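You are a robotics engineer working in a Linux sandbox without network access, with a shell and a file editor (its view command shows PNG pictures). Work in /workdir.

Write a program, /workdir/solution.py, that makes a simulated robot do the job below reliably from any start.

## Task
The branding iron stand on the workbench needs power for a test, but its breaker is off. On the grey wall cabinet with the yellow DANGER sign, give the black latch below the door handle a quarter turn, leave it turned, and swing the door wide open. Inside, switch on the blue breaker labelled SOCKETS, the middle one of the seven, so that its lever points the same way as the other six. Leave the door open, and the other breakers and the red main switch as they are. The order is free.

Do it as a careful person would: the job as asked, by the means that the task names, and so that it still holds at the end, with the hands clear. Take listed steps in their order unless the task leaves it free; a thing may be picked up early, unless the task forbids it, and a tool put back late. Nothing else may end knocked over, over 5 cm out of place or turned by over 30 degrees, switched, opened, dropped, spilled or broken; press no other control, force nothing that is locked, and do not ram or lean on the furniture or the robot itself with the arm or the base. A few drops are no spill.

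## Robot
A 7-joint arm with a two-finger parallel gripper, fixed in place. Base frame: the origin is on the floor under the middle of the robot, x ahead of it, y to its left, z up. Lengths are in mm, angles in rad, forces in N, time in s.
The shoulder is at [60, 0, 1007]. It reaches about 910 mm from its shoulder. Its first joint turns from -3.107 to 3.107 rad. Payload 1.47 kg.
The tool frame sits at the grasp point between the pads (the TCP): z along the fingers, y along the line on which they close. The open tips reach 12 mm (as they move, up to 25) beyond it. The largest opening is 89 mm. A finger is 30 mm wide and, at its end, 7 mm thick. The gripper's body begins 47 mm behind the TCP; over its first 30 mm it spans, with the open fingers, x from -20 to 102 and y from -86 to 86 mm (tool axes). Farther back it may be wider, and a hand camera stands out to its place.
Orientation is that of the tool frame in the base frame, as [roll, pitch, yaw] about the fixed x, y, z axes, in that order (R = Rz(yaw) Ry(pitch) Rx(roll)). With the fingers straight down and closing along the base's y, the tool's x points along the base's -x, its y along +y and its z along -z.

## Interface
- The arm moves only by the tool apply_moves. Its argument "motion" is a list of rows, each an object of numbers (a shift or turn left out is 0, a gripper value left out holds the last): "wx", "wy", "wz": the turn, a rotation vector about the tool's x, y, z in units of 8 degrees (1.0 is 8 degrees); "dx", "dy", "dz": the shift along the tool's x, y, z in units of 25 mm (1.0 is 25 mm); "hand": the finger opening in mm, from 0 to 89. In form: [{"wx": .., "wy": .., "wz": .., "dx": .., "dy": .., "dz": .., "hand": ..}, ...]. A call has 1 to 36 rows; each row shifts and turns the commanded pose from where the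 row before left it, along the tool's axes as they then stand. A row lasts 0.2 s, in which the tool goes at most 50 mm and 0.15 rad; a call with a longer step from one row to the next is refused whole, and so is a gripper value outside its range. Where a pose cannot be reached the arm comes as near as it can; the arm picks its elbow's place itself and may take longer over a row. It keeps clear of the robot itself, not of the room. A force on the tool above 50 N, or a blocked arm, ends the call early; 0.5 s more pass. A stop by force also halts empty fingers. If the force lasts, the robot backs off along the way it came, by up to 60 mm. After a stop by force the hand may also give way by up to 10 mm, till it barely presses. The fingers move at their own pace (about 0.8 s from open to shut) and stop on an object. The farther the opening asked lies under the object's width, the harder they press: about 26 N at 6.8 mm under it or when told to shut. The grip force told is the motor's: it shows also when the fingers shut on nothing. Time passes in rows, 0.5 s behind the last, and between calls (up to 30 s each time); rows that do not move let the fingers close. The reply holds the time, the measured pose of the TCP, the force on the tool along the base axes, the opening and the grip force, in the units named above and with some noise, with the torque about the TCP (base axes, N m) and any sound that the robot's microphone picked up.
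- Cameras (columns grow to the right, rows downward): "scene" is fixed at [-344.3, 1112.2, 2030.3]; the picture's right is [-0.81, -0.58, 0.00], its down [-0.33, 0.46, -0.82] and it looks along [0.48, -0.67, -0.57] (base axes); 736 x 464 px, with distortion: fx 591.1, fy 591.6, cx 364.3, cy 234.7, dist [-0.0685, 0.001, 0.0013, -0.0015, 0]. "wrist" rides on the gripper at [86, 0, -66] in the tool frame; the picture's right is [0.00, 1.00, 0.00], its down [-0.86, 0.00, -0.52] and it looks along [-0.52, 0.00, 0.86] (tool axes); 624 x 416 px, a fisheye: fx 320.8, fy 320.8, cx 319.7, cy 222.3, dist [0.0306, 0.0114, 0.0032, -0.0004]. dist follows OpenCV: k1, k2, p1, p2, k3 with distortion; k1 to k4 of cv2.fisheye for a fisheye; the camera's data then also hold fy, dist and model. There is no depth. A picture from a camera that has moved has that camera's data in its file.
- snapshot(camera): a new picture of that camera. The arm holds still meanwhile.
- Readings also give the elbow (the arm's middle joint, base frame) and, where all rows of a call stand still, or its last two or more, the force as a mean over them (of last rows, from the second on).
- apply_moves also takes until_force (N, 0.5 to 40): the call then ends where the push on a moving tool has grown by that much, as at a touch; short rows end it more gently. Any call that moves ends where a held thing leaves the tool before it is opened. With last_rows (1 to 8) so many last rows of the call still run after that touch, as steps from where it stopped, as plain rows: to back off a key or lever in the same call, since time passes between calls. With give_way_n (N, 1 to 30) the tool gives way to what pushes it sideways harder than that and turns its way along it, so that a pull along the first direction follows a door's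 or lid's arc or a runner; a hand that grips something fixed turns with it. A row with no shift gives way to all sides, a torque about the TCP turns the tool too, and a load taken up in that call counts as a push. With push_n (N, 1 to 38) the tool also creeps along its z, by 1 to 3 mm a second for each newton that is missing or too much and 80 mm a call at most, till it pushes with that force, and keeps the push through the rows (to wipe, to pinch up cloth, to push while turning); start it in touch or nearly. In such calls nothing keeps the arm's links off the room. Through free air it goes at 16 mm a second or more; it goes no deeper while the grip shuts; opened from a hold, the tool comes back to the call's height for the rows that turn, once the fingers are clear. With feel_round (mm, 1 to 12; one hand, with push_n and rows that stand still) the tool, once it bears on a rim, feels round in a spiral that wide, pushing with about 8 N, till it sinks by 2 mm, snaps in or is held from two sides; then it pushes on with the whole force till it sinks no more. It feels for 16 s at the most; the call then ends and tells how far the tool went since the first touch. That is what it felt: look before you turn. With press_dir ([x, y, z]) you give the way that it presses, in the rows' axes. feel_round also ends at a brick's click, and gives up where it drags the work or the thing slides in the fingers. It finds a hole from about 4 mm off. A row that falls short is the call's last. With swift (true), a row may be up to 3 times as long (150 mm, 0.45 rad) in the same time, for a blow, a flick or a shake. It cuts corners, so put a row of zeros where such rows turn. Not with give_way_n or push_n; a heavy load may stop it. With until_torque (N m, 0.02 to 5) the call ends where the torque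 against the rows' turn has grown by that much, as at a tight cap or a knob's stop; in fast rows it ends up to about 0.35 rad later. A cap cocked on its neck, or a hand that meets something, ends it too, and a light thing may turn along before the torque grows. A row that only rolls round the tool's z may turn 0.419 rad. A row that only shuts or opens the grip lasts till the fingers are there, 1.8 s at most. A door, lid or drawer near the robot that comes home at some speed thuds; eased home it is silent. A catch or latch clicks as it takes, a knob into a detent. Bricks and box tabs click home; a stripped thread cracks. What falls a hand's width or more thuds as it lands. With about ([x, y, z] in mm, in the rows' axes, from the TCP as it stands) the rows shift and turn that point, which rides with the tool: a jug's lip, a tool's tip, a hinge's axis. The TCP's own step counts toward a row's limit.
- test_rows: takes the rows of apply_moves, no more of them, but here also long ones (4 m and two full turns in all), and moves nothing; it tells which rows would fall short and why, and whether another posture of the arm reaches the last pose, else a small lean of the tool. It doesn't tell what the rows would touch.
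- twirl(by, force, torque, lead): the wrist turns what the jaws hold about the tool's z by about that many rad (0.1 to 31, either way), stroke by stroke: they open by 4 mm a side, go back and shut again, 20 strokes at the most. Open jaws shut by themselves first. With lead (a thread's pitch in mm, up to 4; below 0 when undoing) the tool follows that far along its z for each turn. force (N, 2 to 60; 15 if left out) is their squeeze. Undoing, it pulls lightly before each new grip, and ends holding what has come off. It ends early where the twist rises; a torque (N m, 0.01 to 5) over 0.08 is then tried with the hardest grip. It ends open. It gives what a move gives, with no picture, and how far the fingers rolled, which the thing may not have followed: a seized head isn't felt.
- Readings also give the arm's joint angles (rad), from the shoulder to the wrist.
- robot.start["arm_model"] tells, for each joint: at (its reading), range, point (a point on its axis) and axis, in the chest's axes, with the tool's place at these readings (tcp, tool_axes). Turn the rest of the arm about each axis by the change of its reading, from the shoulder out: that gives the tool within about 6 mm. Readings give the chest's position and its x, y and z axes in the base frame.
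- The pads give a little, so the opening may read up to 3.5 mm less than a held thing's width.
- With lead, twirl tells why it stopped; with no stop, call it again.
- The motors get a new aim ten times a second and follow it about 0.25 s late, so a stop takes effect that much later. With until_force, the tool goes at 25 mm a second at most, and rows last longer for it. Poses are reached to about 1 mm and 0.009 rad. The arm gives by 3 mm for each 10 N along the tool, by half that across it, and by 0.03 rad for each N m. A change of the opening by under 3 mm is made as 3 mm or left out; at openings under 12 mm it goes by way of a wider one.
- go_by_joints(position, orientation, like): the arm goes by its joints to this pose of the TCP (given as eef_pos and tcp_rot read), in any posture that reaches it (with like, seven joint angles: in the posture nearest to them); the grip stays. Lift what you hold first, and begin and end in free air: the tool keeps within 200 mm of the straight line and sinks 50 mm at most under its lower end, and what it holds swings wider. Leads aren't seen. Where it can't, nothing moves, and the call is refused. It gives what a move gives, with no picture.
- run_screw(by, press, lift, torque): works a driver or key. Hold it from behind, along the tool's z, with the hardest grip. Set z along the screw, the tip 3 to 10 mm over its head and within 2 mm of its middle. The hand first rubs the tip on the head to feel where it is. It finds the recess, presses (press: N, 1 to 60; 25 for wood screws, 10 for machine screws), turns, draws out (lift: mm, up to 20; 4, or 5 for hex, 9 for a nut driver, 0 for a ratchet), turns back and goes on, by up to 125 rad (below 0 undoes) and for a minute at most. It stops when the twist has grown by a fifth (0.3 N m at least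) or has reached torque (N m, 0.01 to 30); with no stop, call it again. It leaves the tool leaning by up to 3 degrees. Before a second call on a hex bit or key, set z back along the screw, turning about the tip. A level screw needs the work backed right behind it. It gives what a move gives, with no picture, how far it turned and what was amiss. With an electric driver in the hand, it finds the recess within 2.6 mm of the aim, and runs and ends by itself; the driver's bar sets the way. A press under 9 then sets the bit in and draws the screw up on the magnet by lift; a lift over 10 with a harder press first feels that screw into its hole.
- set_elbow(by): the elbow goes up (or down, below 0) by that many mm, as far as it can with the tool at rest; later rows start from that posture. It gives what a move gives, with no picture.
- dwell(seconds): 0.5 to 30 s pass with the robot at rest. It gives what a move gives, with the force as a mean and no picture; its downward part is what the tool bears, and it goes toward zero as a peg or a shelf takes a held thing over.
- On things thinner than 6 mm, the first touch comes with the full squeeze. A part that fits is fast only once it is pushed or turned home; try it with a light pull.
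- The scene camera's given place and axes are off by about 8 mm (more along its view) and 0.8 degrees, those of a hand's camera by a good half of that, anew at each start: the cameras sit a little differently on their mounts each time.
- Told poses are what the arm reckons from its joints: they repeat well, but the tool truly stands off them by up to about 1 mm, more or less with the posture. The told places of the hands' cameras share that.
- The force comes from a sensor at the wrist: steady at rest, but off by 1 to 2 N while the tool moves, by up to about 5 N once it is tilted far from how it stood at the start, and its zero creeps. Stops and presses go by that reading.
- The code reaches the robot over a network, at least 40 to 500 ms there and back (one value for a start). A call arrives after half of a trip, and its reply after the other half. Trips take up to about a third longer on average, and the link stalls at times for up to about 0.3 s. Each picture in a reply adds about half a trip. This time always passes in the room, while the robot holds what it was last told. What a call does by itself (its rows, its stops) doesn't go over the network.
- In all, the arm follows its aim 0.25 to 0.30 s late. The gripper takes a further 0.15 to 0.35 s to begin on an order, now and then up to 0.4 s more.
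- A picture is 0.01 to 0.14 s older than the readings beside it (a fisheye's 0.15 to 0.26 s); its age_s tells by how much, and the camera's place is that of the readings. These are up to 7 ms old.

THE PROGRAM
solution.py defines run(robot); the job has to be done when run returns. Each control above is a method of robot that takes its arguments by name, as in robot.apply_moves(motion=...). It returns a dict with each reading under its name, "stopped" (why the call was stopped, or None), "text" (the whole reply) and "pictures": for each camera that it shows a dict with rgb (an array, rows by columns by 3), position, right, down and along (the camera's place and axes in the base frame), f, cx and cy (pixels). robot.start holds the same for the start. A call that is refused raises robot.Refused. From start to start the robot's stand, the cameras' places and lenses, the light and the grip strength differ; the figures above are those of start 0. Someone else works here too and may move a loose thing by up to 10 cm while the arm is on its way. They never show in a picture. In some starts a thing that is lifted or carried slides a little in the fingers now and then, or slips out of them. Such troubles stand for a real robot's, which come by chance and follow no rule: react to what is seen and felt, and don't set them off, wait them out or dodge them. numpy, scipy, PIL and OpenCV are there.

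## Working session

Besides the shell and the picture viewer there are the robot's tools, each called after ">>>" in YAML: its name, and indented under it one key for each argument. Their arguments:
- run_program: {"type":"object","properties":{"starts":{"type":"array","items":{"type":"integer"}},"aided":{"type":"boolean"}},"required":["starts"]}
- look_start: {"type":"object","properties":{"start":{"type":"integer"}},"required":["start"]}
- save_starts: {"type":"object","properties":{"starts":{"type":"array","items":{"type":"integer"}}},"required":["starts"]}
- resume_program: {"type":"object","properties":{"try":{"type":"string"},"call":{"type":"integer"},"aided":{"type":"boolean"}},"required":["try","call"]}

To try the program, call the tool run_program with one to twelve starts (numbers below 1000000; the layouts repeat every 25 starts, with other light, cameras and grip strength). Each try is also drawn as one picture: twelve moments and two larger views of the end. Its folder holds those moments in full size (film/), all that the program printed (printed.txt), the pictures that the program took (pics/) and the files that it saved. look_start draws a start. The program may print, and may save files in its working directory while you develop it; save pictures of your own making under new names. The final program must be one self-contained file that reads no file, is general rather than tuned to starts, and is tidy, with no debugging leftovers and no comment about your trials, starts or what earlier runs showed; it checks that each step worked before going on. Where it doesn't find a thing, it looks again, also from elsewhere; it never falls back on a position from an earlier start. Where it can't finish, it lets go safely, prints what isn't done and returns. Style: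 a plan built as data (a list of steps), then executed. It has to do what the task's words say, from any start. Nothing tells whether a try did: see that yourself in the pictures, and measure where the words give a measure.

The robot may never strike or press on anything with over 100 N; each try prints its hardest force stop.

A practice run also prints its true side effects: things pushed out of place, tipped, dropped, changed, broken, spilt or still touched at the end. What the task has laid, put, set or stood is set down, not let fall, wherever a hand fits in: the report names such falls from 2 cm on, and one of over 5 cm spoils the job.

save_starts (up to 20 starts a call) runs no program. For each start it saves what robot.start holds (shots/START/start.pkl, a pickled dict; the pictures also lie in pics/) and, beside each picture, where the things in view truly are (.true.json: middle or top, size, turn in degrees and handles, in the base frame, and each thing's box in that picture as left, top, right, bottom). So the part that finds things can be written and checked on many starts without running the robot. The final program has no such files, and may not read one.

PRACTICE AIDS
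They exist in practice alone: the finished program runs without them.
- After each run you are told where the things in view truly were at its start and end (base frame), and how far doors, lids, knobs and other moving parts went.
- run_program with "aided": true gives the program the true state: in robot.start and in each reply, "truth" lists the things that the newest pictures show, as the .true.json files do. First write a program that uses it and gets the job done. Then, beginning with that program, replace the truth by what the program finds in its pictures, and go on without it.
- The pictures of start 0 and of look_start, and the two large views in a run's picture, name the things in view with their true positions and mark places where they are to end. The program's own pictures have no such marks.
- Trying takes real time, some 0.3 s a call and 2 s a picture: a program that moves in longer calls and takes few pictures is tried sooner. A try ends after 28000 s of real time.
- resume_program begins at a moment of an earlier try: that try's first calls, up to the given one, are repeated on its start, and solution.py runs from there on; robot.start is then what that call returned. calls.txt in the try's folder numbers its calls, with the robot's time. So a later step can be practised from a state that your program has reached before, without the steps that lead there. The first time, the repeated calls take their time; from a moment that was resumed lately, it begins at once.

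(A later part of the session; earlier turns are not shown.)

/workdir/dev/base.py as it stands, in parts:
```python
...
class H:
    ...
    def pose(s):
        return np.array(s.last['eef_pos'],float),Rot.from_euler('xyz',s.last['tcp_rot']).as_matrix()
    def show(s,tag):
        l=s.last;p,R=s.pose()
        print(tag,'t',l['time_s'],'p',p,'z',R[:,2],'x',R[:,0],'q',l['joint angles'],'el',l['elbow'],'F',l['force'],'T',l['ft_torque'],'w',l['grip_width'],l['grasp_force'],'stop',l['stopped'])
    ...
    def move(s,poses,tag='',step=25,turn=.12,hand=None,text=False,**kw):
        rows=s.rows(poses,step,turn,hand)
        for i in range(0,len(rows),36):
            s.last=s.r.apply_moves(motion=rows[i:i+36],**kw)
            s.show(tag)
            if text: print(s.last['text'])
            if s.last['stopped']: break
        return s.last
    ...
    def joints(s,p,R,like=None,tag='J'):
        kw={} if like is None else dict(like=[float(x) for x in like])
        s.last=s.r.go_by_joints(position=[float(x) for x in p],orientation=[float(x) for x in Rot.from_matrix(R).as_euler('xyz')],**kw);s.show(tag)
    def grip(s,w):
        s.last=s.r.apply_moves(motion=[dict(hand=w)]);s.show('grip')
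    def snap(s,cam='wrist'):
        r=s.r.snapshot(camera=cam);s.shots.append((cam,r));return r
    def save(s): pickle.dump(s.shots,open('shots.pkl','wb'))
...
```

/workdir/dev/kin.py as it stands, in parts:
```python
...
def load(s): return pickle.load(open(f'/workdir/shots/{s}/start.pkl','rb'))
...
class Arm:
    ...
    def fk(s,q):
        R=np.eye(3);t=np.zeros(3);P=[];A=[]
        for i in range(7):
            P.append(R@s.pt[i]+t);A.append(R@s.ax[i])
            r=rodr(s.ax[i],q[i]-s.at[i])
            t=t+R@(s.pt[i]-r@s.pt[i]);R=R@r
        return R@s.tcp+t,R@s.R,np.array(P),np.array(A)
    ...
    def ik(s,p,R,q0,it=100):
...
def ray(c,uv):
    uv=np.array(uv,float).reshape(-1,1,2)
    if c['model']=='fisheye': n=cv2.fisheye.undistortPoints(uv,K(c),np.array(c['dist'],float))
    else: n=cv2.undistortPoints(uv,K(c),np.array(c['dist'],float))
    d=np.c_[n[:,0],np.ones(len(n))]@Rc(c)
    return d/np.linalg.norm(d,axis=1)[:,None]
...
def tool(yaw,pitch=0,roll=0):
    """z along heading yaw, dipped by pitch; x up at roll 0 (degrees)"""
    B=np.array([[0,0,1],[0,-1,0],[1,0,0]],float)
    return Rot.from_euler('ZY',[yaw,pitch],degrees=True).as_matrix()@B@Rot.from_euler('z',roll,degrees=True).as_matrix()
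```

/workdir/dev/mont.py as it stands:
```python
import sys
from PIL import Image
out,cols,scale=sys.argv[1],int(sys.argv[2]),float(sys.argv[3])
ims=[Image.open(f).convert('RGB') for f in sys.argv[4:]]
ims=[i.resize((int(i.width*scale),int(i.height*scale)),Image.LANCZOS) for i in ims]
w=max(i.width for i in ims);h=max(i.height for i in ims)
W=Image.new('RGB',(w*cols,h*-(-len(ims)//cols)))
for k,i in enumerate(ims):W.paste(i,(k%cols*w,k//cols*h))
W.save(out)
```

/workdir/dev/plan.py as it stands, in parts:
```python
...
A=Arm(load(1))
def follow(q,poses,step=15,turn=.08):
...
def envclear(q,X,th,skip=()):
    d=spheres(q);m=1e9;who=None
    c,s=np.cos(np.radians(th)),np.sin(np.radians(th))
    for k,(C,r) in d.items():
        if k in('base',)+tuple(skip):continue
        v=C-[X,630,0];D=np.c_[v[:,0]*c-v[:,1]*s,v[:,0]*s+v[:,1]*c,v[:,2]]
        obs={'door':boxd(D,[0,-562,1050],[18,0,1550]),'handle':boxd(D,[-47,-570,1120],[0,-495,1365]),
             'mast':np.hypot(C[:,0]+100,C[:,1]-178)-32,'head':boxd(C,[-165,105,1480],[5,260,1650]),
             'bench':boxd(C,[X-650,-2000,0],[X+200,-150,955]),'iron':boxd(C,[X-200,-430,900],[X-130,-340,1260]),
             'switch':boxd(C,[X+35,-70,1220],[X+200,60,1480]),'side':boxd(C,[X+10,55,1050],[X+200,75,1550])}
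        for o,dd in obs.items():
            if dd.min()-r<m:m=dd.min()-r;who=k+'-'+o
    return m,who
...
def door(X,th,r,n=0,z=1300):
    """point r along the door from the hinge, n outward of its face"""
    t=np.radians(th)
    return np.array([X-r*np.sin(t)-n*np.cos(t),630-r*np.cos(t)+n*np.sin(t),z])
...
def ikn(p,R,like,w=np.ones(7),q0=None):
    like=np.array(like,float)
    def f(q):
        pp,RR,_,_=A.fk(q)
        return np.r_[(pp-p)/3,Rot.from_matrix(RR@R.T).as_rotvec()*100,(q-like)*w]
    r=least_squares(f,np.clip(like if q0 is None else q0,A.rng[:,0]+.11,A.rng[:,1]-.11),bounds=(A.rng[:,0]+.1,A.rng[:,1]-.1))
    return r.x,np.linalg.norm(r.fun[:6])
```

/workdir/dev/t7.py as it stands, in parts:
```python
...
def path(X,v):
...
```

>>> run_program:
  starts: [1]
  aided: true

```text
start 1: the program crashed; ended at 4 s after 2 calls; force stops 0; side effects: none; picture: runs/007_start1/film.png
truly, at the start (base frame, mm): distribution board door latch middle [496.0, 98.0, 1150.0], turned to -0.0 degrees (shut 0.0, open 90.0); distribution board door middle [530.0, 349.0, 1300.0], turned to 0.0 degrees (shut 0.0, open 110.0); distribution board main switch middle [567.0, -10.0, 1305.0], turned to 90.0 degrees (shut 0.0, open 90.0)
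truly, at the end (base frame, mm): distribution board door latch middle [496.0, 98.0, 1150.0], turned to -0.0 degrees (shut 0.0, open 90.0); distribution board door middle [530.0, 349.0, 1300.0], turned to 0.0 degrees (shut 0.0, open 110.0); distribution board main switch middle [567.0, -10.0, 1305.0], turned to 90.0 degrees (shut 0.0, open 90.0)
truly, parts that move: distribution board door latch turns from 0 (shut) to 90 (open) degrees: -0 at the start, -0 to -0 on the way, -0 at the end; distribution board door turns from 0 (shut) to 110 (open) degrees: 0 at the start, 0 to 0 on the way, 0 at the end; distribution board main switch turns from 0 (shut) to 90 (open) degrees: 90 at the start, 90 to 90 on the way, 90 at the end
home t 3.9 p [ 329.7   19.9 1289.7] z [ 0.35 -0.   -0.94] x [ 0.94 -0.    0.35] q [-0.002, -0.709, 0.042, 1.782, 0.016, 1.716, 0.04] el [-91.0, 2.1, 1264.0] F [-0.1, 0.1, 0.1] T [-0.02, -0.01, 0.0] w 88.8 0.0 stop None
    wanted [ 0.01 -0.7   0.04  1.78  0.01  1.72  0.05]
Traceback (most recent call last):
  File "solution.py", line 12, in run
    J((330,80,1350),tool(25,0),[.3,-1,0,2.3,1.2,.4,-1.1],'look1');h.snap()
    ~^^^^^^^^^^^^^^^^^^^^^^^^^^^^^^^^^^^^^^^^^^^^^^^^^^^^^^^^^^^^
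  File "solution.py", line 10, in J
    q=A.ik(np.array(p,float),R,like);h.joints(p,R,q,tag);print('    wanted',q)
                                     ~~~~~~~~^^^^^^^^^^^
  File "/workdir/dev/base.py", line 38, in joints
    s.last=s.r.go_by_joints(position=[float(x) for x in p],orientation=[float(x) for x in Rot.from_matrix(R).as_euler('xyz')],**kw);s.show(tag)
           ~~~~~~~~~~~~~~~~^^^^^^^^^^^^^^^^^^^^^^^^^^^^^^^^^^^^^^^^^^^^^^^^^^^^^^^^^^^^^^^^^^^^^^^^^^^^^^^^^^^^^^^^^^^^^^^^^^^^^^^^
Refused: it found no way there; nothing moved
```

```bash
cd /workdir/dev; cat > t9.py <<'E'
from t8 import *
import warnings; warnings.filterwarnings('ignore')
for R in (tool(25,0),tool(0)):
    e=Rot.from_matrix(R).as_euler('xyz');print(e,np.abs(Rot.from_euler('xyz',e).as_matrix()-R).max())
q=J(np.array([0,-.709,.042,1.782,.016,1.716,.04]),(330,80,1350),tool(25,0),[.3,-1,0,2.3,1.2,.4,-1.1],522,0,'look1')
E
python3 t9.py
cd ..; cat > solution.py <<'E'
import sys
sys.path.insert(0,'/workdir/dev')
from base import *
from plan import door,A
def run(robot):
    h=H(robot)
    def J(p,R,like,tag):
        q=A.ik(np.array(p,float),R,like)
        try: h.joints(p,R,q,tag)
        except robot.Refused as e: print(tag,'REFUSED',e)
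        print('    wanted',q)
    home=lambda:J((330,20,1290),tool(0,70,0),[0,-.5,0,1.5,0,1.7,0],'home')
    home()
    for p,yaw,pit in (((330,80,1350),25,0),((330,80,1350),25,3),((330,80,1350),25,15),((350,80,1300),25,0),((350,80,1300),25,3)):
        J(p,tool(yaw,pit),[.3,-1,0,2.3,1.2,.4,-1.1],f'look {p} {pit}');home()
E
```

```text
[-2.71 -1.57  0.  ] 2.220446049250313e-16
[ 3.14 -1.57  0.  ] 2.220446049250313e-16
look1    lim 0.55 self 143 sh-fore env 42 elbow-mast [ 0.01 -1.37  0.09  2.61  0.99  0.49 -0.83] [-216.68    2.05 1117.11]
       off line 47 sink 0 maxx 342
```

>>> run_program:
  starts: [1]
  aided: true

```text
start 1: the program ran to its end; ended at 15 s after 11 calls; force stops 0; side effects: none; picture: runs/008_start1/film.png
truly, at the start (base frame, mm): distribution board door latch middle [496.0, 98.0, 1150.0], turned to -0.0 degrees (shut 0.0, open 90.0); distribution board door middle [530.0, 349.0, 1300.0], turned to 0.0 degrees (shut 0.0, open 110.0); distribution board main switch middle [567.0, -10.0, 1305.0], turned to 90.0 degrees (shut 0.0, open 90.0)
truly, at the end (base frame, mm): distribution board door latch middle [496.0, 98.0, 1150.0], turned to -0.0 degrees (shut 0.0, open 90.0); distribution board door middle [530.0, 349.0, 1300.0], turned to 0.0 degrees (shut 0.0, open 110.0); distribution board main switch middle [567.0, -10.0, 1305.0], turned to 90.0 degrees (shut 0.0, open 90.0)
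truly, parts that move: distribution board door latch turns from 0 (shut) to 90 (open) degrees: -0 at the start, -0 to -0 on the way, -0 at the end; distribution board door turns from 0 (shut) to 110 (open) degrees: 0 at the start, 0 to 0 on the way, 0 at the end; distribution board main switch turns from 0 (shut) to 90 (open) degrees: 90 at the start, 90 to 90 on the way, 90 at the end
home t 3.9 p [ 329.6   19.4 1289.7] z [ 0.34  0.   -0.94] x [ 0.94 -0.    0.34] q [0.002, -0.707, 0.038, 1.78, 0.017, 1.716, 0.04] el [-91.0, 2.1, 1264.0] F [-0.2, 0.0, 0.0] T [0.01, -0.02, 0.0] w 88.8 0.0 stop None
    wanted [ 0.01 -0.7   0.04  1.78  0.01  1.72  0.05]
look (330, 80, 1350) 0 REFUSED it found no way there; nothing moved
    wanted [ 0.01 -1.37  0.09  2.61  0.99  0.49 -0.83]
home t 4.7 p [ 329.8   19.4 1289.5] z [ 0.34  0.   -0.94] x [0.94 0.   0.34] q [0.002, -0.707, 0.038, 1.78, 0.016, 1.716, 0.04] el [-90.2, 2.1, 1263.9] F [-0.2, 0.2, -0.1] T [-0.03, -0.03, -0.01] w 88.8 0.0 stop None
    wanted [ 0.01 -0.7   0.04  1.78  0.01  1.72  0.05]
look (330, 80, 1350) 3 REFUSED it found no way there; nothing moved
    wanted [-0.02 -1.35  0.08  2.58  0.92  0.56 -0.78]
home t 5.5 p [ 329.8   19.4 1289.6] z [ 0.34  0.   -0.94] x [0.94 0.   0.34] q [0.002, -0.707, 0.038, 1.78, 0.016, 1.716, 0.04] el [-90.2, 2.1, 1263.9] F [-0.2, 0.1, 0.1] T [-0.01, -0.02, 0.0] w 88.8 0.0 stop None
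    wanted [ 0.01 -0.7   0.04  1.78  0.01  1.72  0.05]
look (330, 80, 1350) 15 t 9.6 p [ 330.1   79.8 1349.8] z [ 0.88  0.41 -0.26] x [0.23 0.11 0.97] q [1.234, -0.935, -0.089, 1.943, 2.262, -1.059, -2.464] el [-2.9, -195.1, 1223.1] F [0.2, 0.4, 0.4] T [-0.07, 0.08, 0.01] w 88.8 0.1 stop None
    wanted [-0.1  -1.26  0.05  2.42  0.73  0.84 -0.64]
home t 13.7 p [ 330.2   19.8 1290. ] z [ 0.34 -0.   -0.94] x [0.94 0.   0.34] q [0.009, -0.703, 0.038, 1.777, 0.009, 1.719, 0.045] el [-89.0, 1.0, 1264.1] F [0.0, 0.3, -0.1] T [-0.04, -0.01, -0.01] w 88.8 0.1 stop None
    wanted [ 0.01 -0.7   0.04  1.78  0.01  1.72  0.05]
look (350, 80, 1300) 0 REFUSED it found no way there; nothing moved
    wanted [ 0.09 -1.38  0.12  2.75  1.12  0.36 -0.98]
home t 14.5 p [ 330.3   20.2 1290.2] z [ 0.34 -0.   -0.94] x [0.94 0.   0.34] q [0.009, -0.703, 0.038, 1.775, 0.009, 1.719, 0.045] el [-89.0, 1.0, 1264.1] F [-0.1, 0.2, 0.0] T [-0.03, -0.02, 0.0] w 88.8 0.1 stop None
    wanted [ 0.01 -0.7   0.04  1.78  0.01  1.72  0.05]
look (350, 80, 1300) 3 REFUSED it found no way there; nothing moved
    wanted [ 0.04 -1.37  0.11  2.72  1.04  0.44 -0.91]
home t 15.3 p [ 330.3   20.2 1290.2] z [ 0.34 -0.   -0.94] x [0.94 0.   0.34] q [0.009, -0.703, 0.038, 1.775, 0.009, 1.719, 0.045] el [-89.0, 1.0, 1264.1] F [0.0, 0.3, -0.1] T [-0.05, -0.01, -0.01] w 88.8 0.0 stop None
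    wanted [ 0.01 -0.7   0.04  1.78  0.01  1.72  0.05]
```

```bash
cd /workdir; cat > solution.py <<'E'
import sys
sys.path.insert(0,'/workdir/dev')
from base import *
from plan import door,A,ikn,follow
def run(robot):
    h=H(robot);h.show=lambda t:None
    def Q(q,tag=''):
        p,R,P,_=A.fk(q)
        try:
            h.joints(p,R,q,tag);g=np.array(h.last['joint angles']);r='ok' if np.abs(g-q).max()<.15 else 'OTHER %s'%g
        except robot.Refused as e: r='REFUSED'
        if tag: print(tag,q,'el',P[3].round(),'wr',P[5].round(),r)
        return r
    home=A.ik(np.array([330,20,1290.]),tool(0,70,0),[.3,-.7,-.2,1.8,0,1.7,0])
    Q(home,'home')
    X=522
    for name,p,R in (('pre',door(X,0,524,38)-tool(25,18)[:,2]*70,tool(25,18)),('end',door(X,22,524,38)-tool(30,18)[:,2]*42,tool(30,18)),('end30',door(X,20,524,38)-tool(30,30)[:,2]*42,tool(30,30))):
        q=np.array([0,-1,0,2.4,.7,.6,-.7])
        for j1 in (0,.15,.3,.45,.6,.8):
            q[0]=j1;q,e=ikn(p,R,q,np.array([10,.1,.1,.1,.1,.1,.1]))
            if Q(q,name)!='REFUSED': Q(home)
E
python3 - <<'E'
import sys; sys.path.insert(0,'/workdir/dev')
from kin import *
np.set_printoptions(precision=0,suppress=True)
for s,uvs in ((2,[(205,262),(440,283)]),(8,[(133,348),(368,335)]),(3,[(180,250),(400,247)]),(1,[(186,137)]),(4,[(172,150)])):
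    c=load(s)['pictures']['scene']
    for d in ray(c,uvs): print(s,c['position']+d*(950-c['position'][2])/d[2])
E
```

```text
2 [ 637. -150.  950.]
2 [  28. -137.  950.]
8 [638.  11. 950.]
8 [123.  73. 950.]
3 [ 706. -186.  950.]
3 [ 118. -200.  950.]
1 [ 652. -161.  950.]
4 [ 628. -201.  950.]
```

>>> run_program:
  starts: [2]

```text
start 2: the program ran to its end; ended at 53 s after 31 calls; force stops 0; side effects: none; picture: runs/009_start2/film.png
truly, at the start (base frame, mm): distribution board door latch middle [546.0, 98.0, 1150.0], turned to -0.0 degrees (shut 0.0, open 90.0); distribution board door middle [580.0, 349.0, 1300.0], turned to 0.0 degrees (shut 0.0, open 110.0); distribution board main switch middle [617.0, -10.0, 1305.0], turned to 90.0 degrees (shut 0.0, open 90.0)
truly, at the end (base frame, mm): distribution board door latch middle [546.0, 98.0, 1150.0], turned to -0.0 degrees (shut 0.0, open 90.0); distribution board door middle [580.0, 349.0, 1300.0], turned to 0.0 degrees (shut 0.0, open 110.0); distribution board main switch middle [617.0, -10.0, 1305.0], turned to 90.0 degrees (shut 0.0, open 90.0)
truly, parts that move: distribution board door latch turns from 0 (shut) to 90 (open) degrees: -0 at the start, -0 to -0 on the way, -0 at the end; distribution board door turns from 0 (shut) to 110 (open) degrees: 0 at the start, 0 to 0 on the way, 0 at the end; distribution board main switch turns from 0 (shut) to 90 (open) degrees: 90 at the start, 90 to 90 on the way, 90 at the end
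home [ 0.23 -0.7  -0.05  1.77 -0.09  1.72  0.16] el [ -85.  -36. 1265.] wr [ 175.    8. 1496.] ok
pre [ 0.   -0.97  0.05  2.39  0.74  0.61 -0.73] el [-153.    3. 1216.] wr [ 174.   18. 1344.] REFUSED
pre [ 0.15 -0.97 -0.02  2.41  0.56  0.54 -0.61] el [-151.  -33. 1215.] wr [ 175.   10. 1339.] REFUSED
pre [ 0.3  -0.99 -0.1   2.43  0.34  0.49 -0.45] el [-145.  -69. 1212.] wr [ 178.   -0. 1333.] OTHER [ 0.41 -0.62 -0.28  1.83 -2.85 -0.72  2.68]
pre [ 0.45 -1.01 -0.2   2.44  0.08  0.46 -0.26] el [-134. -105. 1207.] wr [ 182.  -13. 1328.] OTHER [ 0.4  -0.61 -0.28  1.82 -2.84 -0.73  2.68]
pre [ 0.6  -1.04 -0.29  2.43 -0.2   0.47 -0.05] el [-119. -141. 1199.] wr [ 188.  -28. 1326.] OTHER [ 0.4  -0.62 -0.28  1.82 -2.83 -0.73  2.66]
pre [ 0.8  -1.1  -0.39  2.41 -0.54  0.53  0.2 ] el [ -92. -185. 1184.] wr [ 196.  -44. 1327.] OTHER [ 0.39 -0.61 -0.28  1.82 -2.83 -0.73  2.67]
end [ 0.   -1.51  0.12  2.51  0.66  0.97 -0.45] el [-229.    6. 1077.] wr [  18.   39. 1324.] REFUSED
end [ 0.15 -1.5   0.12  2.53  0.5   0.89 -0.33] el [-226.  -37. 1081.] wr [  21.   31. 1321.] OTHER [ 1.16 -0.95  0.12  2.06  2.42 -1.07 -2.37]
end [ 0.3  -1.48  0.1   2.54  0.32  0.83 -0.19] el [-216.  -80. 1085.] wr [  26.   22. 1318.] OTHER [ 1.51 -0.93  0.09  2.1   2.15 -1.26 -2.13]
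end [ 0.45 -1.47  0.08  2.55  0.12  0.8  -0.03] el [-200. -121. 1088.] wr [  31.   11. 1317.] OTHER [ 1.5  -0.93  0.09  2.1   2.15 -1.26 -2.13]
end [ 0.6  -1.46  0.04  2.55 -0.09  0.8   0.13] el [-177. -160. 1091.] wr [  37.    1. 1318.] OTHER [ 1.58 -0.93  0.08  2.11  2.11 -1.3  -2.09]
end [ 0.8  -1.45  0.01  2.54 -0.35  0.84  0.33] el [-139. -204. 1093.] wr [  46.  -12. 1321.] REFUSED
end30 [-0.   -1.28  0.1   2.3   0.52  1.15 -0.41] el [-206.    5. 1141.] wr [  45.   34. 1384.] OTHER [ 1.18 -0.76 -0.01  1.79  2.55 -1.24 -2.57]
end30 [ 0.15 -1.27  0.08  2.32  0.39  1.09 -0.3 ] el [-202.  -36. 1143.] wr [  48.   27. 1382.] OTHER [ 1.18 -0.77 -0.01  1.79  2.55 -1.24 -2.57]
end30 [ 0.3  -1.26  0.06  2.33  0.24  1.05 -0.18] el [-193.  -75. 1145.] wr [  51.   19. 1380.] OTHER [ 1.21 -0.77 -0.02  1.79  2.52 -1.25 -2.54]
end30 [ 0.45 -1.26  0.03  2.33  0.08  1.02 -0.05] el [-177. -113. 1147.] wr [  56.   10. 1379.] OTHER [ 1.26 -0.77 -0.02  1.8   2.48 -1.27 -2.51]
end30 [ 0.6  -1.26  0.    2.33 -0.08  1.02  0.08] el [-157. -148. 1148.] wr [  61.    1. 1379.] REFUSED
end30 [ 0.8  -1.26 -0.03  2.32 -0.28  1.06  0.25] el [-122. -190. 1147.] wr [  68.   -9. 1381.] REFUSED
```

```bash
cd /workdir; cat > solution.py <<'E'
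import sys
sys.path.insert(0,'/workdir/dev')
from base import *
from plan import door,A,ikn,follow
def run(robot):
    h=H(robot);show=h.show;h.show=lambda t:None
    def Q(q,tag=''):
        q=np.array(q,float);p,R,P,_=A.fk(q)
        if p[0]>450 or p[2]<1120: print('skip',q,p);return 'REFUSED'
        try:
            h.joints(p,R,q,tag);g=np.array(h.last['joint angles']);r='ok' if np.abs(g-q).max()<.15 else 'OTHER %s'%g
        except robot.Refused as e: r='REFUSED'
        if tag: print(tag,q,'p',p.round(),'el',P[3].round(),'wr',P[5].round(),r)
        return r
    home=A.ik(np.array([330,20,1290.]),tool(0,70,0),[.3,-.7,-.2,1.8,0,1.7,0])
    Q(home,'home')
    tgt=np.array([.45,-1.26,.03,2.33,.08,1.02,-.05])
    for u in np.linspace(0,1,7)[1:]:
        if Q(home+(tgt-home)*u,'u%.2f'%u)!='ok':break
    Q(home,'home')
    for q in ([.23,-1,-.05,1.77,0,1.72,.16],[.23,-1.2,-.05,2,0,1.72,.16],[.23,-.7,-.05,2.2,0,.6,.16],[.23,-.7,-.05,1.77,0,1,.16]):
        Q(q,'one');Q(home)
    h.show=show
    X=522
    q=np.array(h.last['joint angles'])
    for p,R in ((door(X,0,524,38)-tool(25,18)[:,2]*70,tool(25,18)),(door(X,10,524,38),tool(27,18)),(door(X,22,524,38),tool(30,18)),(door(X,22,524,38)-tool(30,18)[:,2]*42,tool(30,18))):
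        o,ok=follow(h.last['joint angles'],[(p,R)]);h.move([(p,R)],'cart');print('   pred',o[-1],p)
    h.snap('scene')
E
```

```text
(no output)
```

>>> run_program:
  starts: [2]
  aided: true

```text
start 2: the program ran to its end; ended at 27 s after 20 calls; force stops 0; side effects: none; picture: runs/010_start2/film.png
truly, at the start (base frame, mm): distribution board door latch middle [546.0, 98.0, 1150.0], turned to -0.0 degrees (shut 0.0, open 90.0); distribution board door middle [580.0, 349.0, 1300.0], turned to 0.0 degrees (shut 0.0, open 110.0); distribution board main switch middle [617.0, -10.0, 1305.0], turned to 90.0 degrees (shut 0.0, open 90.0)
truly, at the end (base frame, mm): distribution board door latch middle [546.0, 98.0, 1150.0], turned to -0.0 degrees (shut 0.0, open 90.0); distribution board door middle [580.0, 349.0, 1300.0], turned to 0.0 degrees (shut 0.0, open 110.0); distribution board main switch middle [617.0, -10.0, 1305.0], turned to 90.0 degrees (shut 0.0, open 90.0)
truly, parts that move: distribution board door latch turns from 0 (shut) to 90 (open) degrees: -0 at the start, -0 to -0 on the way, -0 at the end; distribution board door turns from 0 (shut) to 110 (open) degrees: 0 at the start, 0 to 0 on the way, 0 at the end; distribution board main switch turns from 0 (shut) to 90 (open) degrees: 90 at the start, 90 to 90 on the way, 90 at the end
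. 1496.] ok
u0.17 [ 0.27 -0.8  -0.03  1.87 -0.07  1.61  0.12] p [ 327.   42. 1295.] el [-106.  -47. 1250.] wr [ 151.   11. 1481.] ok
u0.33 [ 0.3  -0.89 -0.02  1.96 -0.04  1.49  0.09] p [ 321.   64. 1300.] el [-125.  -59. 1233.] wr [ 128.   13. 1465.] ok
u0.50 [ 0.34 -0.98 -0.01  2.05 -0.01  1.37  0.05] p [ 312.   84. 1306.] el [-142.  -72. 1214.] wr [ 107.   13. 1446.] ok
u0.67 [ 0.38 -1.07  0.    2.14  0.02  1.25  0.02] p [ 302.  102. 1311.] el [-156.  -85. 1193.] wr [  88.   13. 1425.] ok
u0.83 [ 0.41 -1.17  0.02  2.24  0.05  1.14 -0.02] p [ 289.  118. 1317.] el [-168.  -99. 1170.] wr [  70.   11. 1403.] ok
u1.00 [ 0.45 -1.26  0.03  2.33  0.08  1.02 -0.05] p [ 276.  132. 1322.] el [-178. -113. 1147.] wr [  55.    9. 1379.] ok
home [ 0.23 -0.7  -0.05  1.77 -0.09  1.72  0.16] p [ 330.   20. 1290.] el [ -85.  -36. 1265.] wr [ 175.    8. 1496.] ok
one [ 0.23 -1.   -0.05  1.77  0.    1.72  0.16] p [ 234.   21. 1359.] el [-152.  -53. 1209.] wr [  30.  -28. 1509.] ok
one [ 0.23 -1.2  -0.05  2.    0.    1.72  0.16] p [ 203.   17. 1299.] el [-187.  -61. 1162.] wr [   3.  -34. 1456.] REFUSED
skip [ 0.23 -0.7  -0.05  2.2   0.    0.6   0.16] [ 492.71   74.   1306.96]
one [ 0.23 -0.7  -0.05  1.77  0.    1.    0.16] p [ 424.   56. 1445.] el [ -84.  -37. 1265.] wr [ 176.    6. 1497.] ok
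cart t 22.6 p [ 423.2   78.2 1320.9] z [ 0.86  0.4  -0.31] x [0.28 0.13 0.95] q [0.499, -1.021, -0.225, 2.436, -0.028, 0.466, -0.176] el [-130.0, -116.9, 1204.1] F [-0.8, 0.6, 0.6] T [-0.06, 0.04, -0.13] w 88.8 0.1 stop None
   pred [ 0.51 -1.02 -0.23  2.44 -0.03  0.46 -0.17] [ 423.66   77.86 1321.63]
cart t 24.0 p [ 393.6  119.7 1300.6] z [ 0.85  0.43 -0.3 ] x [0.27 0.14 0.95] q [0.497, -1.098, -0.127, 2.546, -0.005, 0.429, -0.115] el [-145.0, -119.0, 1187.0] F [-0.8, 0.7, 0.6] T [-0.07, 0.04, -0.16] w 88.8 0.0 stop None
   pred [ 0.5  -1.09 -0.12  2.54 -0.01  0.43 -0.11] [ 393.59  120.56 1300.  ]
cart t 25.8 p [ 290.6  158.5 1300.1] z [ 0.82  0.47 -0.31] x [0.27 0.15 0.95] q [0.497, -1.368, 0.073, 2.599, 0.052, 0.653, 0.026] el [-185.1, -128.8, 1117.1] F [-0.9, 0.8, 0.4] T [-0.06, 0.02, -0.18] w 88.8 0.0 stop None
   pred [ 0.5  -1.37  0.07  2.6   0.05  0.65  0.02] [ 290.47  158.39 1300.  ]
cart t 26.9 p [ 255.6  138.5 1312.9] z [ 0.82  0.48 -0.31] x [0.27 0.15 0.95] q [0.508, -1.47, 0.061, 2.553, 0.049, 0.801, 0.021] el [-192.1, -135.9, 1089.0] F [-0.8, 1.0, 0.3] T [-0.07, 0.01, -0.19] w 88.8 0.1 stop None
   pred [ 0.5  -1.47  0.06  2.55  0.05  0.8   0.02] [ 255.88  138.42 1312.98]
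```

```bash
cd /workdir; sed -i 's/\[X-650,-2000,0\]/[X-560,-2000,0]/' dev/plan.py; python3 - <<'E'
s=open('dev/base.py').read()
s=s.replace("import warnings;","""    def travel(s,p,R,like,tag):
        from plan import A
        q=A.ik(np.array(p,float),R,like);q0=np.array(s.last['joint angles'])
        z=lambda x:(lambda f:np.r_[f[0][2],f[2][3:,2]])(A.fk(x))
        for n in range(1,20):
            Q=np.linspace(q0,q,n+1);Z=np.array([z(x) for x in Q])
            if np.diff(Z,axis=0).min()>-42 and np.abs(q-q0).max()/n<.9:break
        for x in Q[1:]:
            pp,RR,_,_=A.fk(x)
            s.last=s.r.go_by_joints(position=[float(v) for v in pp],orientation=[float(v) for v in Rot.from_matrix(RR).as_euler('xyz')],like=[float(v) for v in x])
            if np.abs(np.array(s.last['joint angles'])-x).max()>.2: print('OTHER',x,s.last['joint angles']);raise SystemExit
        s.show(tag+' hops %d'%n)
import warnings;""")
open('dev/base.py','w').write(s)
E
cat > solution.py <<'E'
import sys
sys.path.insert(0,'/workdir/dev')
from base import *
from plan import door,A
def run(robot):
    h=H(robot)
    X=robot.start['truth'][0]['pivot'][0]
    J=h.travel
    J((330,20,1290),tool(0,70,0),[.3,-.7,-.2,1.8,0,1.7,0],'home')
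    J((330,100,1340),tool(0,0),[1.1,-.79,.17,2.34,1.69,-1.22,-1.58],'look1');h.snap()
    h.move([((340,170,1340),tool(25))],'look1b');h.snap()
    J((X-130,105,1220),tool(0),[.8,-.6,.05,2.75,1.2,-1.0,-.9],'look2');h.snap()
    h.move([((X-85,105,1150),tool(0))],'l1',hand=40);h.snap()
    h.move([((X-47,105,1150),tool(0))],'l2',until_force=8,step=5)
    h.grip(0)
    p,R=h.pose()
    for a in (30,60,85,90,94,98):
        h.move([(p,tool(0,0,-a))],'turn',turn=.08);print(h.last['text'].split('chest axes')[1][60:]);
    h.grip(40)
    h.move([((X-85,105,1150),tool(0,0,-90)),((X-130,105,1260),tool(0,0,-30))],'back');h.snap()
    Rh=tool(25,18);g=door(X,0,524,38)
    J(g-Rh[:,2]*70,Rh,[.3,-.98,-.1,2.42,.35,.5,-.45],'preh');h.grip(34);h.snap()
    h.move([(g,Rh)],'h1',until_force=8,step=5);h.snap()
    h.grip(0)
    th=22;ths=np.linspace(0,th,8)
    for t in ths[1:]: h.move([(door(X,t,524,38),tool(25+t*5/22,18))],'pull',step=10)
    h.snap();h.snap('scene');h.grip(28);h.snap()
    Re=tool(30,18);Rp=tool(100,15)
    h.move([(door(X,th,524,38)-Re[:,2]*42,Re)],'off',step=10);h.snap()
    h.move([(door(X,th,640,55),tool(45,18))],'round',hand=0);h.snap()
    h.move([(door(X,th,650,-65,1340),Rp)],'round');h.snap();h.snap('scene')
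    h.move([(door(X,th,500,-65,1340),Rp)],'in');h.snap();h.snap('scene')
    ths=np.linspace(th,100,13)
    for t,u in zip(ths,np.linspace(0,1,13)):
        h.move([(door(X,t,500-100*u,-40,1340),tool(100+5*u,15))],'push%d'%t,step=12);
        if int(u*12+.5)%3==0: h.snap();print([(t['name'][-12:],t.get('now')) for t in h.shots[-1][1]['truth']])
    h.snap('scene')
    h.move([(door(X,100,380,-120,1340),tool(100,15))],'away');h.snap()
    J((X-150,420,1340),tool(25,0),[.9,0,0,1.7,1.3,-.4,-1.3],'look3');h.snap()
    h.move([((X-120,350,1340),tool(0))],'look4');print(h.snap()['truth'])
    h.move([((X-20,350,1300),tool(0))],'look5');h.snap()
    h.move([((X-20,350,1300),tool(15))],'look6');h.snap();h.snap('scene')
    h.save()
E
```

```text
(no output)
```

>>> run_program:
  starts: [1]
  aided: true

```text
start 1: the program ran to its end; ended at 106 s after 103 calls; force stops 0; side effects: none; picture: runs/011_start1/film.png
truly, at the start (base frame, mm): distribution board door latch middle [496.0, 98.0, 1150.0], turned to -0.0 degrees (shut 0.0, open 90.0); distribution board door middle [530.0, 349.0, 1300.0], turned to 0.0 degrees (shut 0.0, open 110.0); distribution board main switch middle [567.0, -10.0, 1305.0], turned to 90.0 degrees (shut 0.0, open 90.0)
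truly, at the end (base frame, mm): distribution board door middle [245.0, 679.0, 1300.0], turned to 101.6 degrees (shut 0.0, open 110.0); sockets breaker middle [598.0, 350.0, 1287.0], turned to -30.0 degrees (shut -30.0, open 30.0); lights breaker middle [598.0, 280.0, 1303.0], turned to 30.0 degrees (shut -30.0, open 30.0); machines breaker middle [598.0, 420.0, 1303.0], turned to 30.0 degrees (shut -30.0, open 30.0); door breaker middle [598.0, 210.0, 1303.0], turned to 30.0 degrees (shut -30.0, open 30.0); air breaker middle [598.0, 490.0, 1303.0], turned to 30.0 degrees (shut -30.0, open 30.0); heat breaker middle [598.0, 140.0, 1303.0], turned to 30.0 degrees (shut -30.0, open 30.0); crane breaker middle [598.0, 560.0, 1303.0], turned to 30.0 degrees (shut -30.0, open 30.0); distribution board main switch middle [567.0, -10.0, 1305.0], turned to 90.0 degrees (shut 0.0, open 90.0)
truly, parts that move: distribution board door latch turns from 0 (shut) to 90 (open) degrees: -0 at the start, -0 to 90 on the way, 90 at the end; distribution board door turns from 0 (shut) to 110 (open) degrees: 0 at the start, 0 to 101.6 on the way, 101.6 at the end; distribution board main switch turns from 0 (shut) to 90 (open) degrees: 90 at the start, 90 to 90 on the way, 90 at the end; heat breaker turns from -30 (shut) to 30 (open) degrees: 30 at the start, 30 to 30 on the way, 30 at the end; door breaker turns from -30 (shut) to 30 (open) degrees: 30 at the start, 30 to 30 on the way, 30 at the end; lights breaker turns from -30 (shut) to 30 (open) degrees: 30 at the start, 30 to 30 on the way, 30 at the end; sockets breaker turns from -30 (shut) to 30 (open) degrees: -30 at the start, -30 to -30 on the way, -30 at the end; machines breaker turns from -30 (shut) to 30 (open) degrees: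 30 at the start, 30 to 30 on the way, 30 at the end
 1.529, -1.374, -1.461] el [84.0, 85.0, 1291.1] F [0.1, 0.2, 0.6] T [0.0, 0.08, 0.01] w 0.0 16.3 stop None
[{'name': 'distribution board door', 'centre': [245.0, 679.0, 1300.0], 'handles': [[16.0, 771.0, 1300.0]], 'moves': 'turns', 'axis': [0.0, 0.0, -1.0], 'pivot': [522.0, 630.0, 1050.0], 'now': 101.6, 'shut_open': [0.0, 110.0]}, {'name': 'sockets breaker', 'centre': [598.0, 350.0, 1287.0], 'handles': [[593.0, 350.0, 1284.0]], 'moves': 'turns', 'axis': [0.0, 1.0, 0.0], 'pivot': [612.0, 350.0, 1295.0], 'now': -30.0, 'shut_open': [-30.0, 30.0]}, {'name': 'lights breaker', 'centre': [598.0, 280.0, 1303.0], 'handles': [[593.0, 280.0, 1306.0]], 'moves': 'turns', 'axis': [0.0, 1.0, 0.0], 'pivot': [612.0, 280.0, 1295.0], 'now': 30.0, 'shut_open': [-30.0, 30.0]}, {'name': 'machines breaker', 'centre': [598.0, 420.0, 1303.0], 'handles': [[593.0, 420.0, 1306.0]], 'moves': 'turns', 'axis': [0.0, 1.0, 0.0], 'pivot': [612.0, 420.0, 1295.0], 'now': 30.0, 'shut_open': [-30.0, 30.0]}, {'name': 'door breaker', 'centre': [598.0, 210.0, 1303.0], 'handles': [[593.0, 210.0, 1306.0]], 'moves': 'turns', 'axis': [0.0, 1.0, 0.0], 'pivot': [612.0, 210.0, 1295.0], 'now': 30.0, 'shut_open': [-30.0, 30.0]}, {'name': 'air breaker', 'centre': [598.0, 490.0, 1303.0], 'handles': [[593.0, 490.0, 1306.0]], 'moves': 'turns', 'axis': [0.0, 1.0, 0.0], 'pivot': [612.0, 490.0, 1295.0], 'now': 30.0, 'shut_open': [-30.0, 30.0]}, {'name': 'heat breaker', 'centre': [598.0, 140.0, 1303.0], 'handles': [[593.0, 140.0, 1306.0]], 'moves': 'turns', 'axis': [0.0, 1.0, 0.0], 'pivot': [612.0, 140.0, 1295.0], 'now': 30.0, 'shut_open': [-30.0, 30.0]}, {'name': 'crane breaker', 'centre': [598.0, 560.0, 1303.0], 'handles': [[593.0, 560.0, 1306.0]], 'moves': 'turns', 'axis':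 [0.0, 1.0, 0.0], 'pivot': [612.0, 560.0, 1295.0], 'now': 30.0, 'shut_open': [-30.0, 30.0]}, {'name': 'distribution board main switch', 'centre': [567.0, -10.0, 1305.0], 'handles': [[558.0, -10.0, 1305.0]], 'moves': 'turns', 'axis': [1.0, 0.0, 0.0], 'pivot': [580.0, -10.0, 1305.0], 'now': 90.0, 'shut_open': [0.0, 90.0]}]
look5 t 104.3 p [ 502.4  350.  1300.6] z [ 1.  0. -0.] x [ 0. -0.  1.] q [0.983, 0.223, 0.183, 1.569, 1.438, -1.18, -1.333] el [115.9, 101.0, 1281.0] F [-0.1, -0.2, -0.2] T [-0.01, -0.02, 0.05] w 0.0 16.6 stop None
look6 t 105.6 p [ 501.7  350.5 1299.8] z [ 0.96  0.26 -0.  ] x [0. 0. 1.] q [0.922, -0.016, 0.164, 1.901, 1.288, -0.862, -1.148] el [82.1, 42.7, 1301.1] F [0.4, 0.4, 0.4] T [-0.03, 0.07, 0.02] w 0.0 15.7 stop None
```

```bash
cd /workdir; grep -v '^chest\|^0\|^-\|^$' runs/011_start1/printed.txt | sed -E 's/ z \[[^]]*\] x \[[^]]*\]//; s/ el \[[^]]*\]//' | cut -c1-190 | sed -n '7,60p'; ls runs/011_start1/pics | grep png | tr '\n' ' '
python3 dev/mont.py pics/a.png 3 0.9 $(ls runs/011_start1/pics/*wrist.png | tail -n 4) $(ls runs/011_start1/pics/*scene.png | tail -n 2)
```

```text
grip t 33.4 p [ 475.6  105.8 1150.8] q [0.681, -0.37, 0.007, 2.831, 0.806, -1.065, -0.471] F [0.4, 2.6, 0.1] T [-0.07, 0.02, 0.11] w 16.0 21.2 stop None
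turn t 35.4 p [ 475.4  106.1 1151.3] q [0.621, -0.374, 0.066, 2.827, 0.82, -1.044, -0.979] F [0.5, 3.5, 1.9] T [0.24, -0.1, 0.1] w 16.0 22.5 stop None
turn t 37.4 p [ 475.5  106.3 1151. ] q [0.517, -0.379, 0.157, 2.836, 0.803, -1.019, -1.466] F [-0.1, 4.5, 2.6] T [0.18, 0.03, 0.15] w 16.0 22.1 stop None
turn t 39.2 p [ 475.6  106.3 1150.8] q [0.459, -0.384, 0.208, 2.838, 0.798, -1.004, -1.894] F [-0.2, 5.2, 3.2] T [0.23, 0.12, 0.02] w 16.0 21.9 stop None
, 1.0]]
turn t 40.2 p [ 475.6  106.4 1150.7] q [0.442, -0.387, 0.223, 2.838, 0.799, -0.998, -1.972] F [-0.1, 6.0, 2.8] T [0.23, -0.09, 0.15] w 16.0 21.7 stop None
turn t 41.0 p [ 475.6  106.4 1150.6] q [0.426, -0.387, 0.237, 2.84, 0.798, -0.997, -2.035] F [0.2, 6.6, 2.2] T [0.17, 0.05, 0.1] w 16.0 21.5 stop None
turn t 41.8 p [ 474.9  105.8 1150.7] q [0.414, -0.389, 0.25, 2.843, 0.796, -0.997, -2.086] F [1.0, 7.8, 2.3] T [0.76, 0.06, 0.07] w 17.6 22.0 stop None
grip t 43.8 p [ 474.9  105.5 1150.6] q [0.415, -0.387, 0.246, 2.843, 0.794, -1.0, -2.07] F [0.0, 0.3, 0.2] T [0.0, 0.03, -0.01] w 40.0 0.1 stop None
back t 46.6 p [ 392.9  107.  1259.1] q [0.651, -0.757, 0.307, 2.59, 1.543, -0.857, -1.763] F [0.8, 0.4, 0.5] T [0.01, 0.1, -0.02] w 40.0 0.0 stop None
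preh hops 2 t 49.9 p [ 423.    77.2 1321.6] q [0.3, -0.991, -0.106, 2.429, 0.344, 0.485, -0.452] F [0.1, 0.3, 0.3] T [-0.04, 0.05, 0.01] w 40.0 0.0 stop None
grip t 51.0 p [ 423.1   77.4 1321.6] q [0.298, -0.991, -0.105, 2.429, 0.346, 0.485, -0.452] F [0.5, 0.1, 0.1] T [-0.03, 0.04, 0.05] w 33.9 0.2 stop None
h1 t 54.7 p [ 484.7  106.5 1299.7] q [0.375, -0.773, -0.11, 2.391, 0.379, 0.302, -0.478] F [0.3, 0.1, 0.3] T [-0.04, 0.06, 0.04] w 33.9 0.0 stop None
grip t 56.2 p [ 484.7  106.1 1299.6] q [0.374, -0.773, -0.11, 2.391, 0.379, 0.3, -0.478] F [0.4, -1.3, 0.3] T [0.04, 0.05, 0.08] w 11.5 22.0 stop None
pull t 57.4 p [ 455.   109.  1299.8] q [0.347, -0.878, -0.073, 2.452, 0.374, 0.335, -0.45] F [0.2, -1.5, -0.1] T [0.05, 0.03, -0.03] w 11.5 22.8 stop None
pull t 58.5 p [ 426.7  113.2 1299.7] q [0.335, -0.972, -0.049, 2.496, 0.368, 0.391, -0.428] F [0.6, 0.0, 0.1] T [0.27, 0.03, -0.03] w 11.5 21.8 stop None
pull t 60.5 p [ 399.   119.1 1299.7] q [0.307, -1.063, -0.009, 2.522, 0.361, 0.463, -0.384] F [0.9, 0.3, -2.6] T [0.22, 0.01, -0.04] w 11.5 22.3 stop None
pull t 61.7 p [ 370.6  126.8 1299.7] q [0.304, -1.157, 0.021, 2.555, 0.363, 0.513, -0.354] F [0.4, -1.0, -5.3] T [0.36, 0.04, 0.01] w 11.5 22.0 stop None
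pull t 62.8 p [ 343.9  135.4 1299.9] q [0.291, -1.241, 0.061, 2.574, 0.365, 0.572, -0.309] F [0.5, -0.1, -5.6] T [0.3, 0.08, 0.01] w 11.5 22.0 stop None
pull t 64.0 p [ 316.3  146.4 1300.1] q [0.286, -1.319, 0.103, 2.581, 0.365, 0.644, -0.264] F [0.1, -0.8, -6.2] T [0.49, 0.1, -0.04] w 11.5 21.8 stop None
pull t 65.3 p [ 290.   158.3 1300.4] q [0.298, -1.391, 0.14, 2.59, 0.375, 0.691, -0.225] F [0.4, -0.5, -3.7] T [0.56, 0.1, -0.04] w 11.5 22.0 stop None
grip t 67.4 p [ 290.2  158.4 1300.4] q [0.297, -1.386, 0.141, 2.585, 0.367, 0.698, -0.232] F [0.6, 0.0, -0.2] T [-0.01, 0.01, 0.09] w 28.5 0.1 stop None
off t 69.1 p [ 255.8  137.9 1312.6] q [0.288, -1.487, 0.099, 2.545, 0.339, 0.84, -0.206] F [0.3, 0.0, -0.5] T [0.02, -0.04, 0.05] w 28.5 0.0 stop None
round t 70.5 p [ 231.    57.3 1299.6] q [0.454, -1.613, -0.239, 2.515, 0.25, 1.075, -0.454] F [0.6, 0.3, -0.7] T [0.01, -0.01, 0.1] w 0.0 16.5 stop None
round t 73.0 p [ 339.7    3.4 1340.6] q [1.405, -1.243, -0.84, 1.745, 0.257, 1.611, -0.955] F [0.5, -0.5, -0.8] T [0.13, 0.04, 0.1] w 0.0 15.8 stop None
in t 74.9 p [ 394.8  142.  1339.5] q [1.583, -1.061, -0.887, 1.836, 0.302, 1.285, -1.028] F [0.7, -0.9, -1.0] T [0.15, 0.06, 0.12] w 0.0 16.0 stop None
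push22 t 76.3 p [ 371.3  150.7 1340.7] q [1.539, -1.091, -0.824, 1.915, 0.307, 1.244, -0.998] F [0.9, -0.8, -0.8] T [0.13, 0.06, 0.15] w 0.0 16.3 stop None
[('d door latch', 90.0), ('n board door', 22.2), ('kets breaker', -30.0), ('heat breaker', 30.0), ('door breaker', 30.0), (' main switch', 90.0), ('ghts breaker', 30.0), ('ines breaker', 30.
push28 t 78.0 p [ 322.5  178.9 1338.8] q [1.463, -1.121, -0.705, 2.059, 0.353, 1.162, -0.962] F [0.6, -1.1, -0.9] T [0.16, 0.05, 0.1] w 0.0 16.7 stop None
push35 t 79.5 p [ 277.6  211.  1339.5] q [1.417, -1.143, -0.585, 2.185, 0.407, 1.054, -0.929] F [0.6, -0.9, -0.4] T [0.09, 0.04, 0.09] w 0.0 16.0 stop None
push41 t 81.1 p [ 237.3  248.6 1340.9] q [1.431, -1.134, -0.482, 2.26, 0.452, 0.951, -0.878] F [0.6, -0.5, -0.8] T [0.12, 0.06, 0.13] w 0.0 16.1 stop None
[('d door latch', 90.0), ('n board door', 42.5), ('kets breaker', -30.0), ('heat breaker', 30.0), ('ines breaker', 30.0), (' main switch', 90.0), ('air breaker', 30.0)]
push48 t 82.7 p [ 202.4  287.6 1340. ] q [1.443, -1.096, -0.379, 2.318, 0.51, 0.829, -0.848] F [0.6, -0.7, -0.7] T [0.13, 0.04, 0.1] w 0.0 16.1 stop None
push54 t 84.3 p [ 171.3  331.8 1340.5] q [1.485, -1.014, -0.293, 2.33, 0.565, 0.707, -0.831] F [0.5, -0.8, -0.5] T [0.1, 0.05, 0.1] w 0.0 16.3 stop None
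push61 t 85.9 p [ 148.5  376.3 1339.8] q [1.538, -0.904, -0.237, 2.309, 0.618, 0.59, -0.829] F [1.2, -1.2, -0.4] T [0.08, 0.07, 0.16] w 0.0 16.1 stop None
[('d door latch', 90.0), ('n board door', 62.2)]
push67 t 87.6 p [ 129.2  424.  1340.5] q [1.593, -0.766, -0.199, 2.253, 0.663, 0.483, -0.834] F [0.4, -0.7, -0.5] T [0.09, 0.05, 0.08] w 0.0 16.2 stop None
push74 t 89.1 p [ 116.7  472.1 1340.2] q [1.67, -0.614, -0.213, 2.162, 0.712, 0.415, -0.873] F [0.6, -0.8, -0.4] T [0.08, 0.05, 0.09] w 0.0 16.0 stop None
push80 t 90.7 p [ 109.5  520.3 1340.7] q [1.735, -0.459, -0.237, 2.049, 0.766, 0.361, -0.916] F [1.2, -1.1, -0.4] T [0.11, 0.06, 0.14] w 0.0 16.1 stop None
[('d door latch', 90.0), ('n board door', 82.3)]
push87 t 92.2 p [ 107.8  568.5 1339.7] q [1.796, -0.298, -0.293, 1.906, 0.845, 0.365, -0.977] F [0.3, -0.8, -0.8] T [0.12, 0.05, 0.05] w 0.0 16.3 stop None
push93 t 93.6 p [ 112.   615.4 1340.3] q [1.817, -0.131, -0.347, 1.735, 0.946, 0.412, -1.045] F [0.5, -0.5, 0.0] T [0.04, 0.04, 0.09] w 0.0 16.4 stop None
push100 t 94.9 p [ 121.5  659.4 1340. ] q [1.784, 0.04, -0.374, 1.552, 1.031, 0.478, -1.077] F [0.0, -1.1, -0.6] T [0.12, 0.04, 0.0] w 0.0 16.5 stop None
[('d door latch', 90.0), ('n board door', 101.5)]
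away t 96.6 p [ 126.9  577.7 1339.9] q [1.831, -0.271, -0.34, 1.888, 0.773, 0.314, -0.902] F [0.3, -0.9, -0.4] T [0.06, 0.03, 0.06] w 0.0 16.4 stop None
look3 hops 4 t 101.2 p [ 371.7  419.9 1339.6] q [1.232, -0.058, 0.183, 1.787, 1.47, -0.983, -1.375] F [0.5, 0.1, -0.1] T [-0.02, 0.0, 0.06] w 0.0 15.8 stop None
look4 t 102.7 p [ 401.9  350.2 1339.9] q [1.201, 0.126, 0.168, 1.553, 1.529, -1.374, -1.461] F [0.1, 0.2, 0.6] T [0.0, 0.08, 0.01] w 0.0 16.3 stop None
[{'name': 'distribution board door', 'centre': [245.0, 679.0, 1300.0], 'handles': [[16.0, 771.0, 1300.0]], 'moves': 'turns', 'axis': [0.0, 0.0, -1.0], 'pivot': [522.0, 630.0, 1050.0], 'now':
look5 t 104.3 p [ 502.4  350.  1300.6] q [0.983, 0.223, 0.183, 1.569, 1.438, -1.18, -1.333] F [-0.1, -0.2, -0.2] T [-0.01, -0.02, 0.05] w 0.0 16.6 stop None
look6 t 105.6 p [ 501.7  350.5 1299.8] q [0.922, -0.016, 0.164, 1.901, 1.288, -0.862, -1.148] F [0.4, 0.4, 0.4] T [-0.03, 0.07, 0.02] w 0.0 15.7 stop None
000_scene.png 000_wrist.png 024_wrist.png 027_wrist.png 033_wrist.png 036_wrist.png 050_wrist.png 054_wrist.png 057_wrist.png 067_wrist.png 068_scene.png 070_wrist.png 072_wrist.png 075_wrist.png 077_wrist.png 078_scene.png 080_wrist.png 081_scene.png 083_wrist.png 088_wrist.png 092_wrist.png 097_wrist.png 102_wrist.png 103_scene.png 105_wrist.png 111_wrist.png 113_wrist.png 115_wrist.png 118_wrist.png 119_scene.png 
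```

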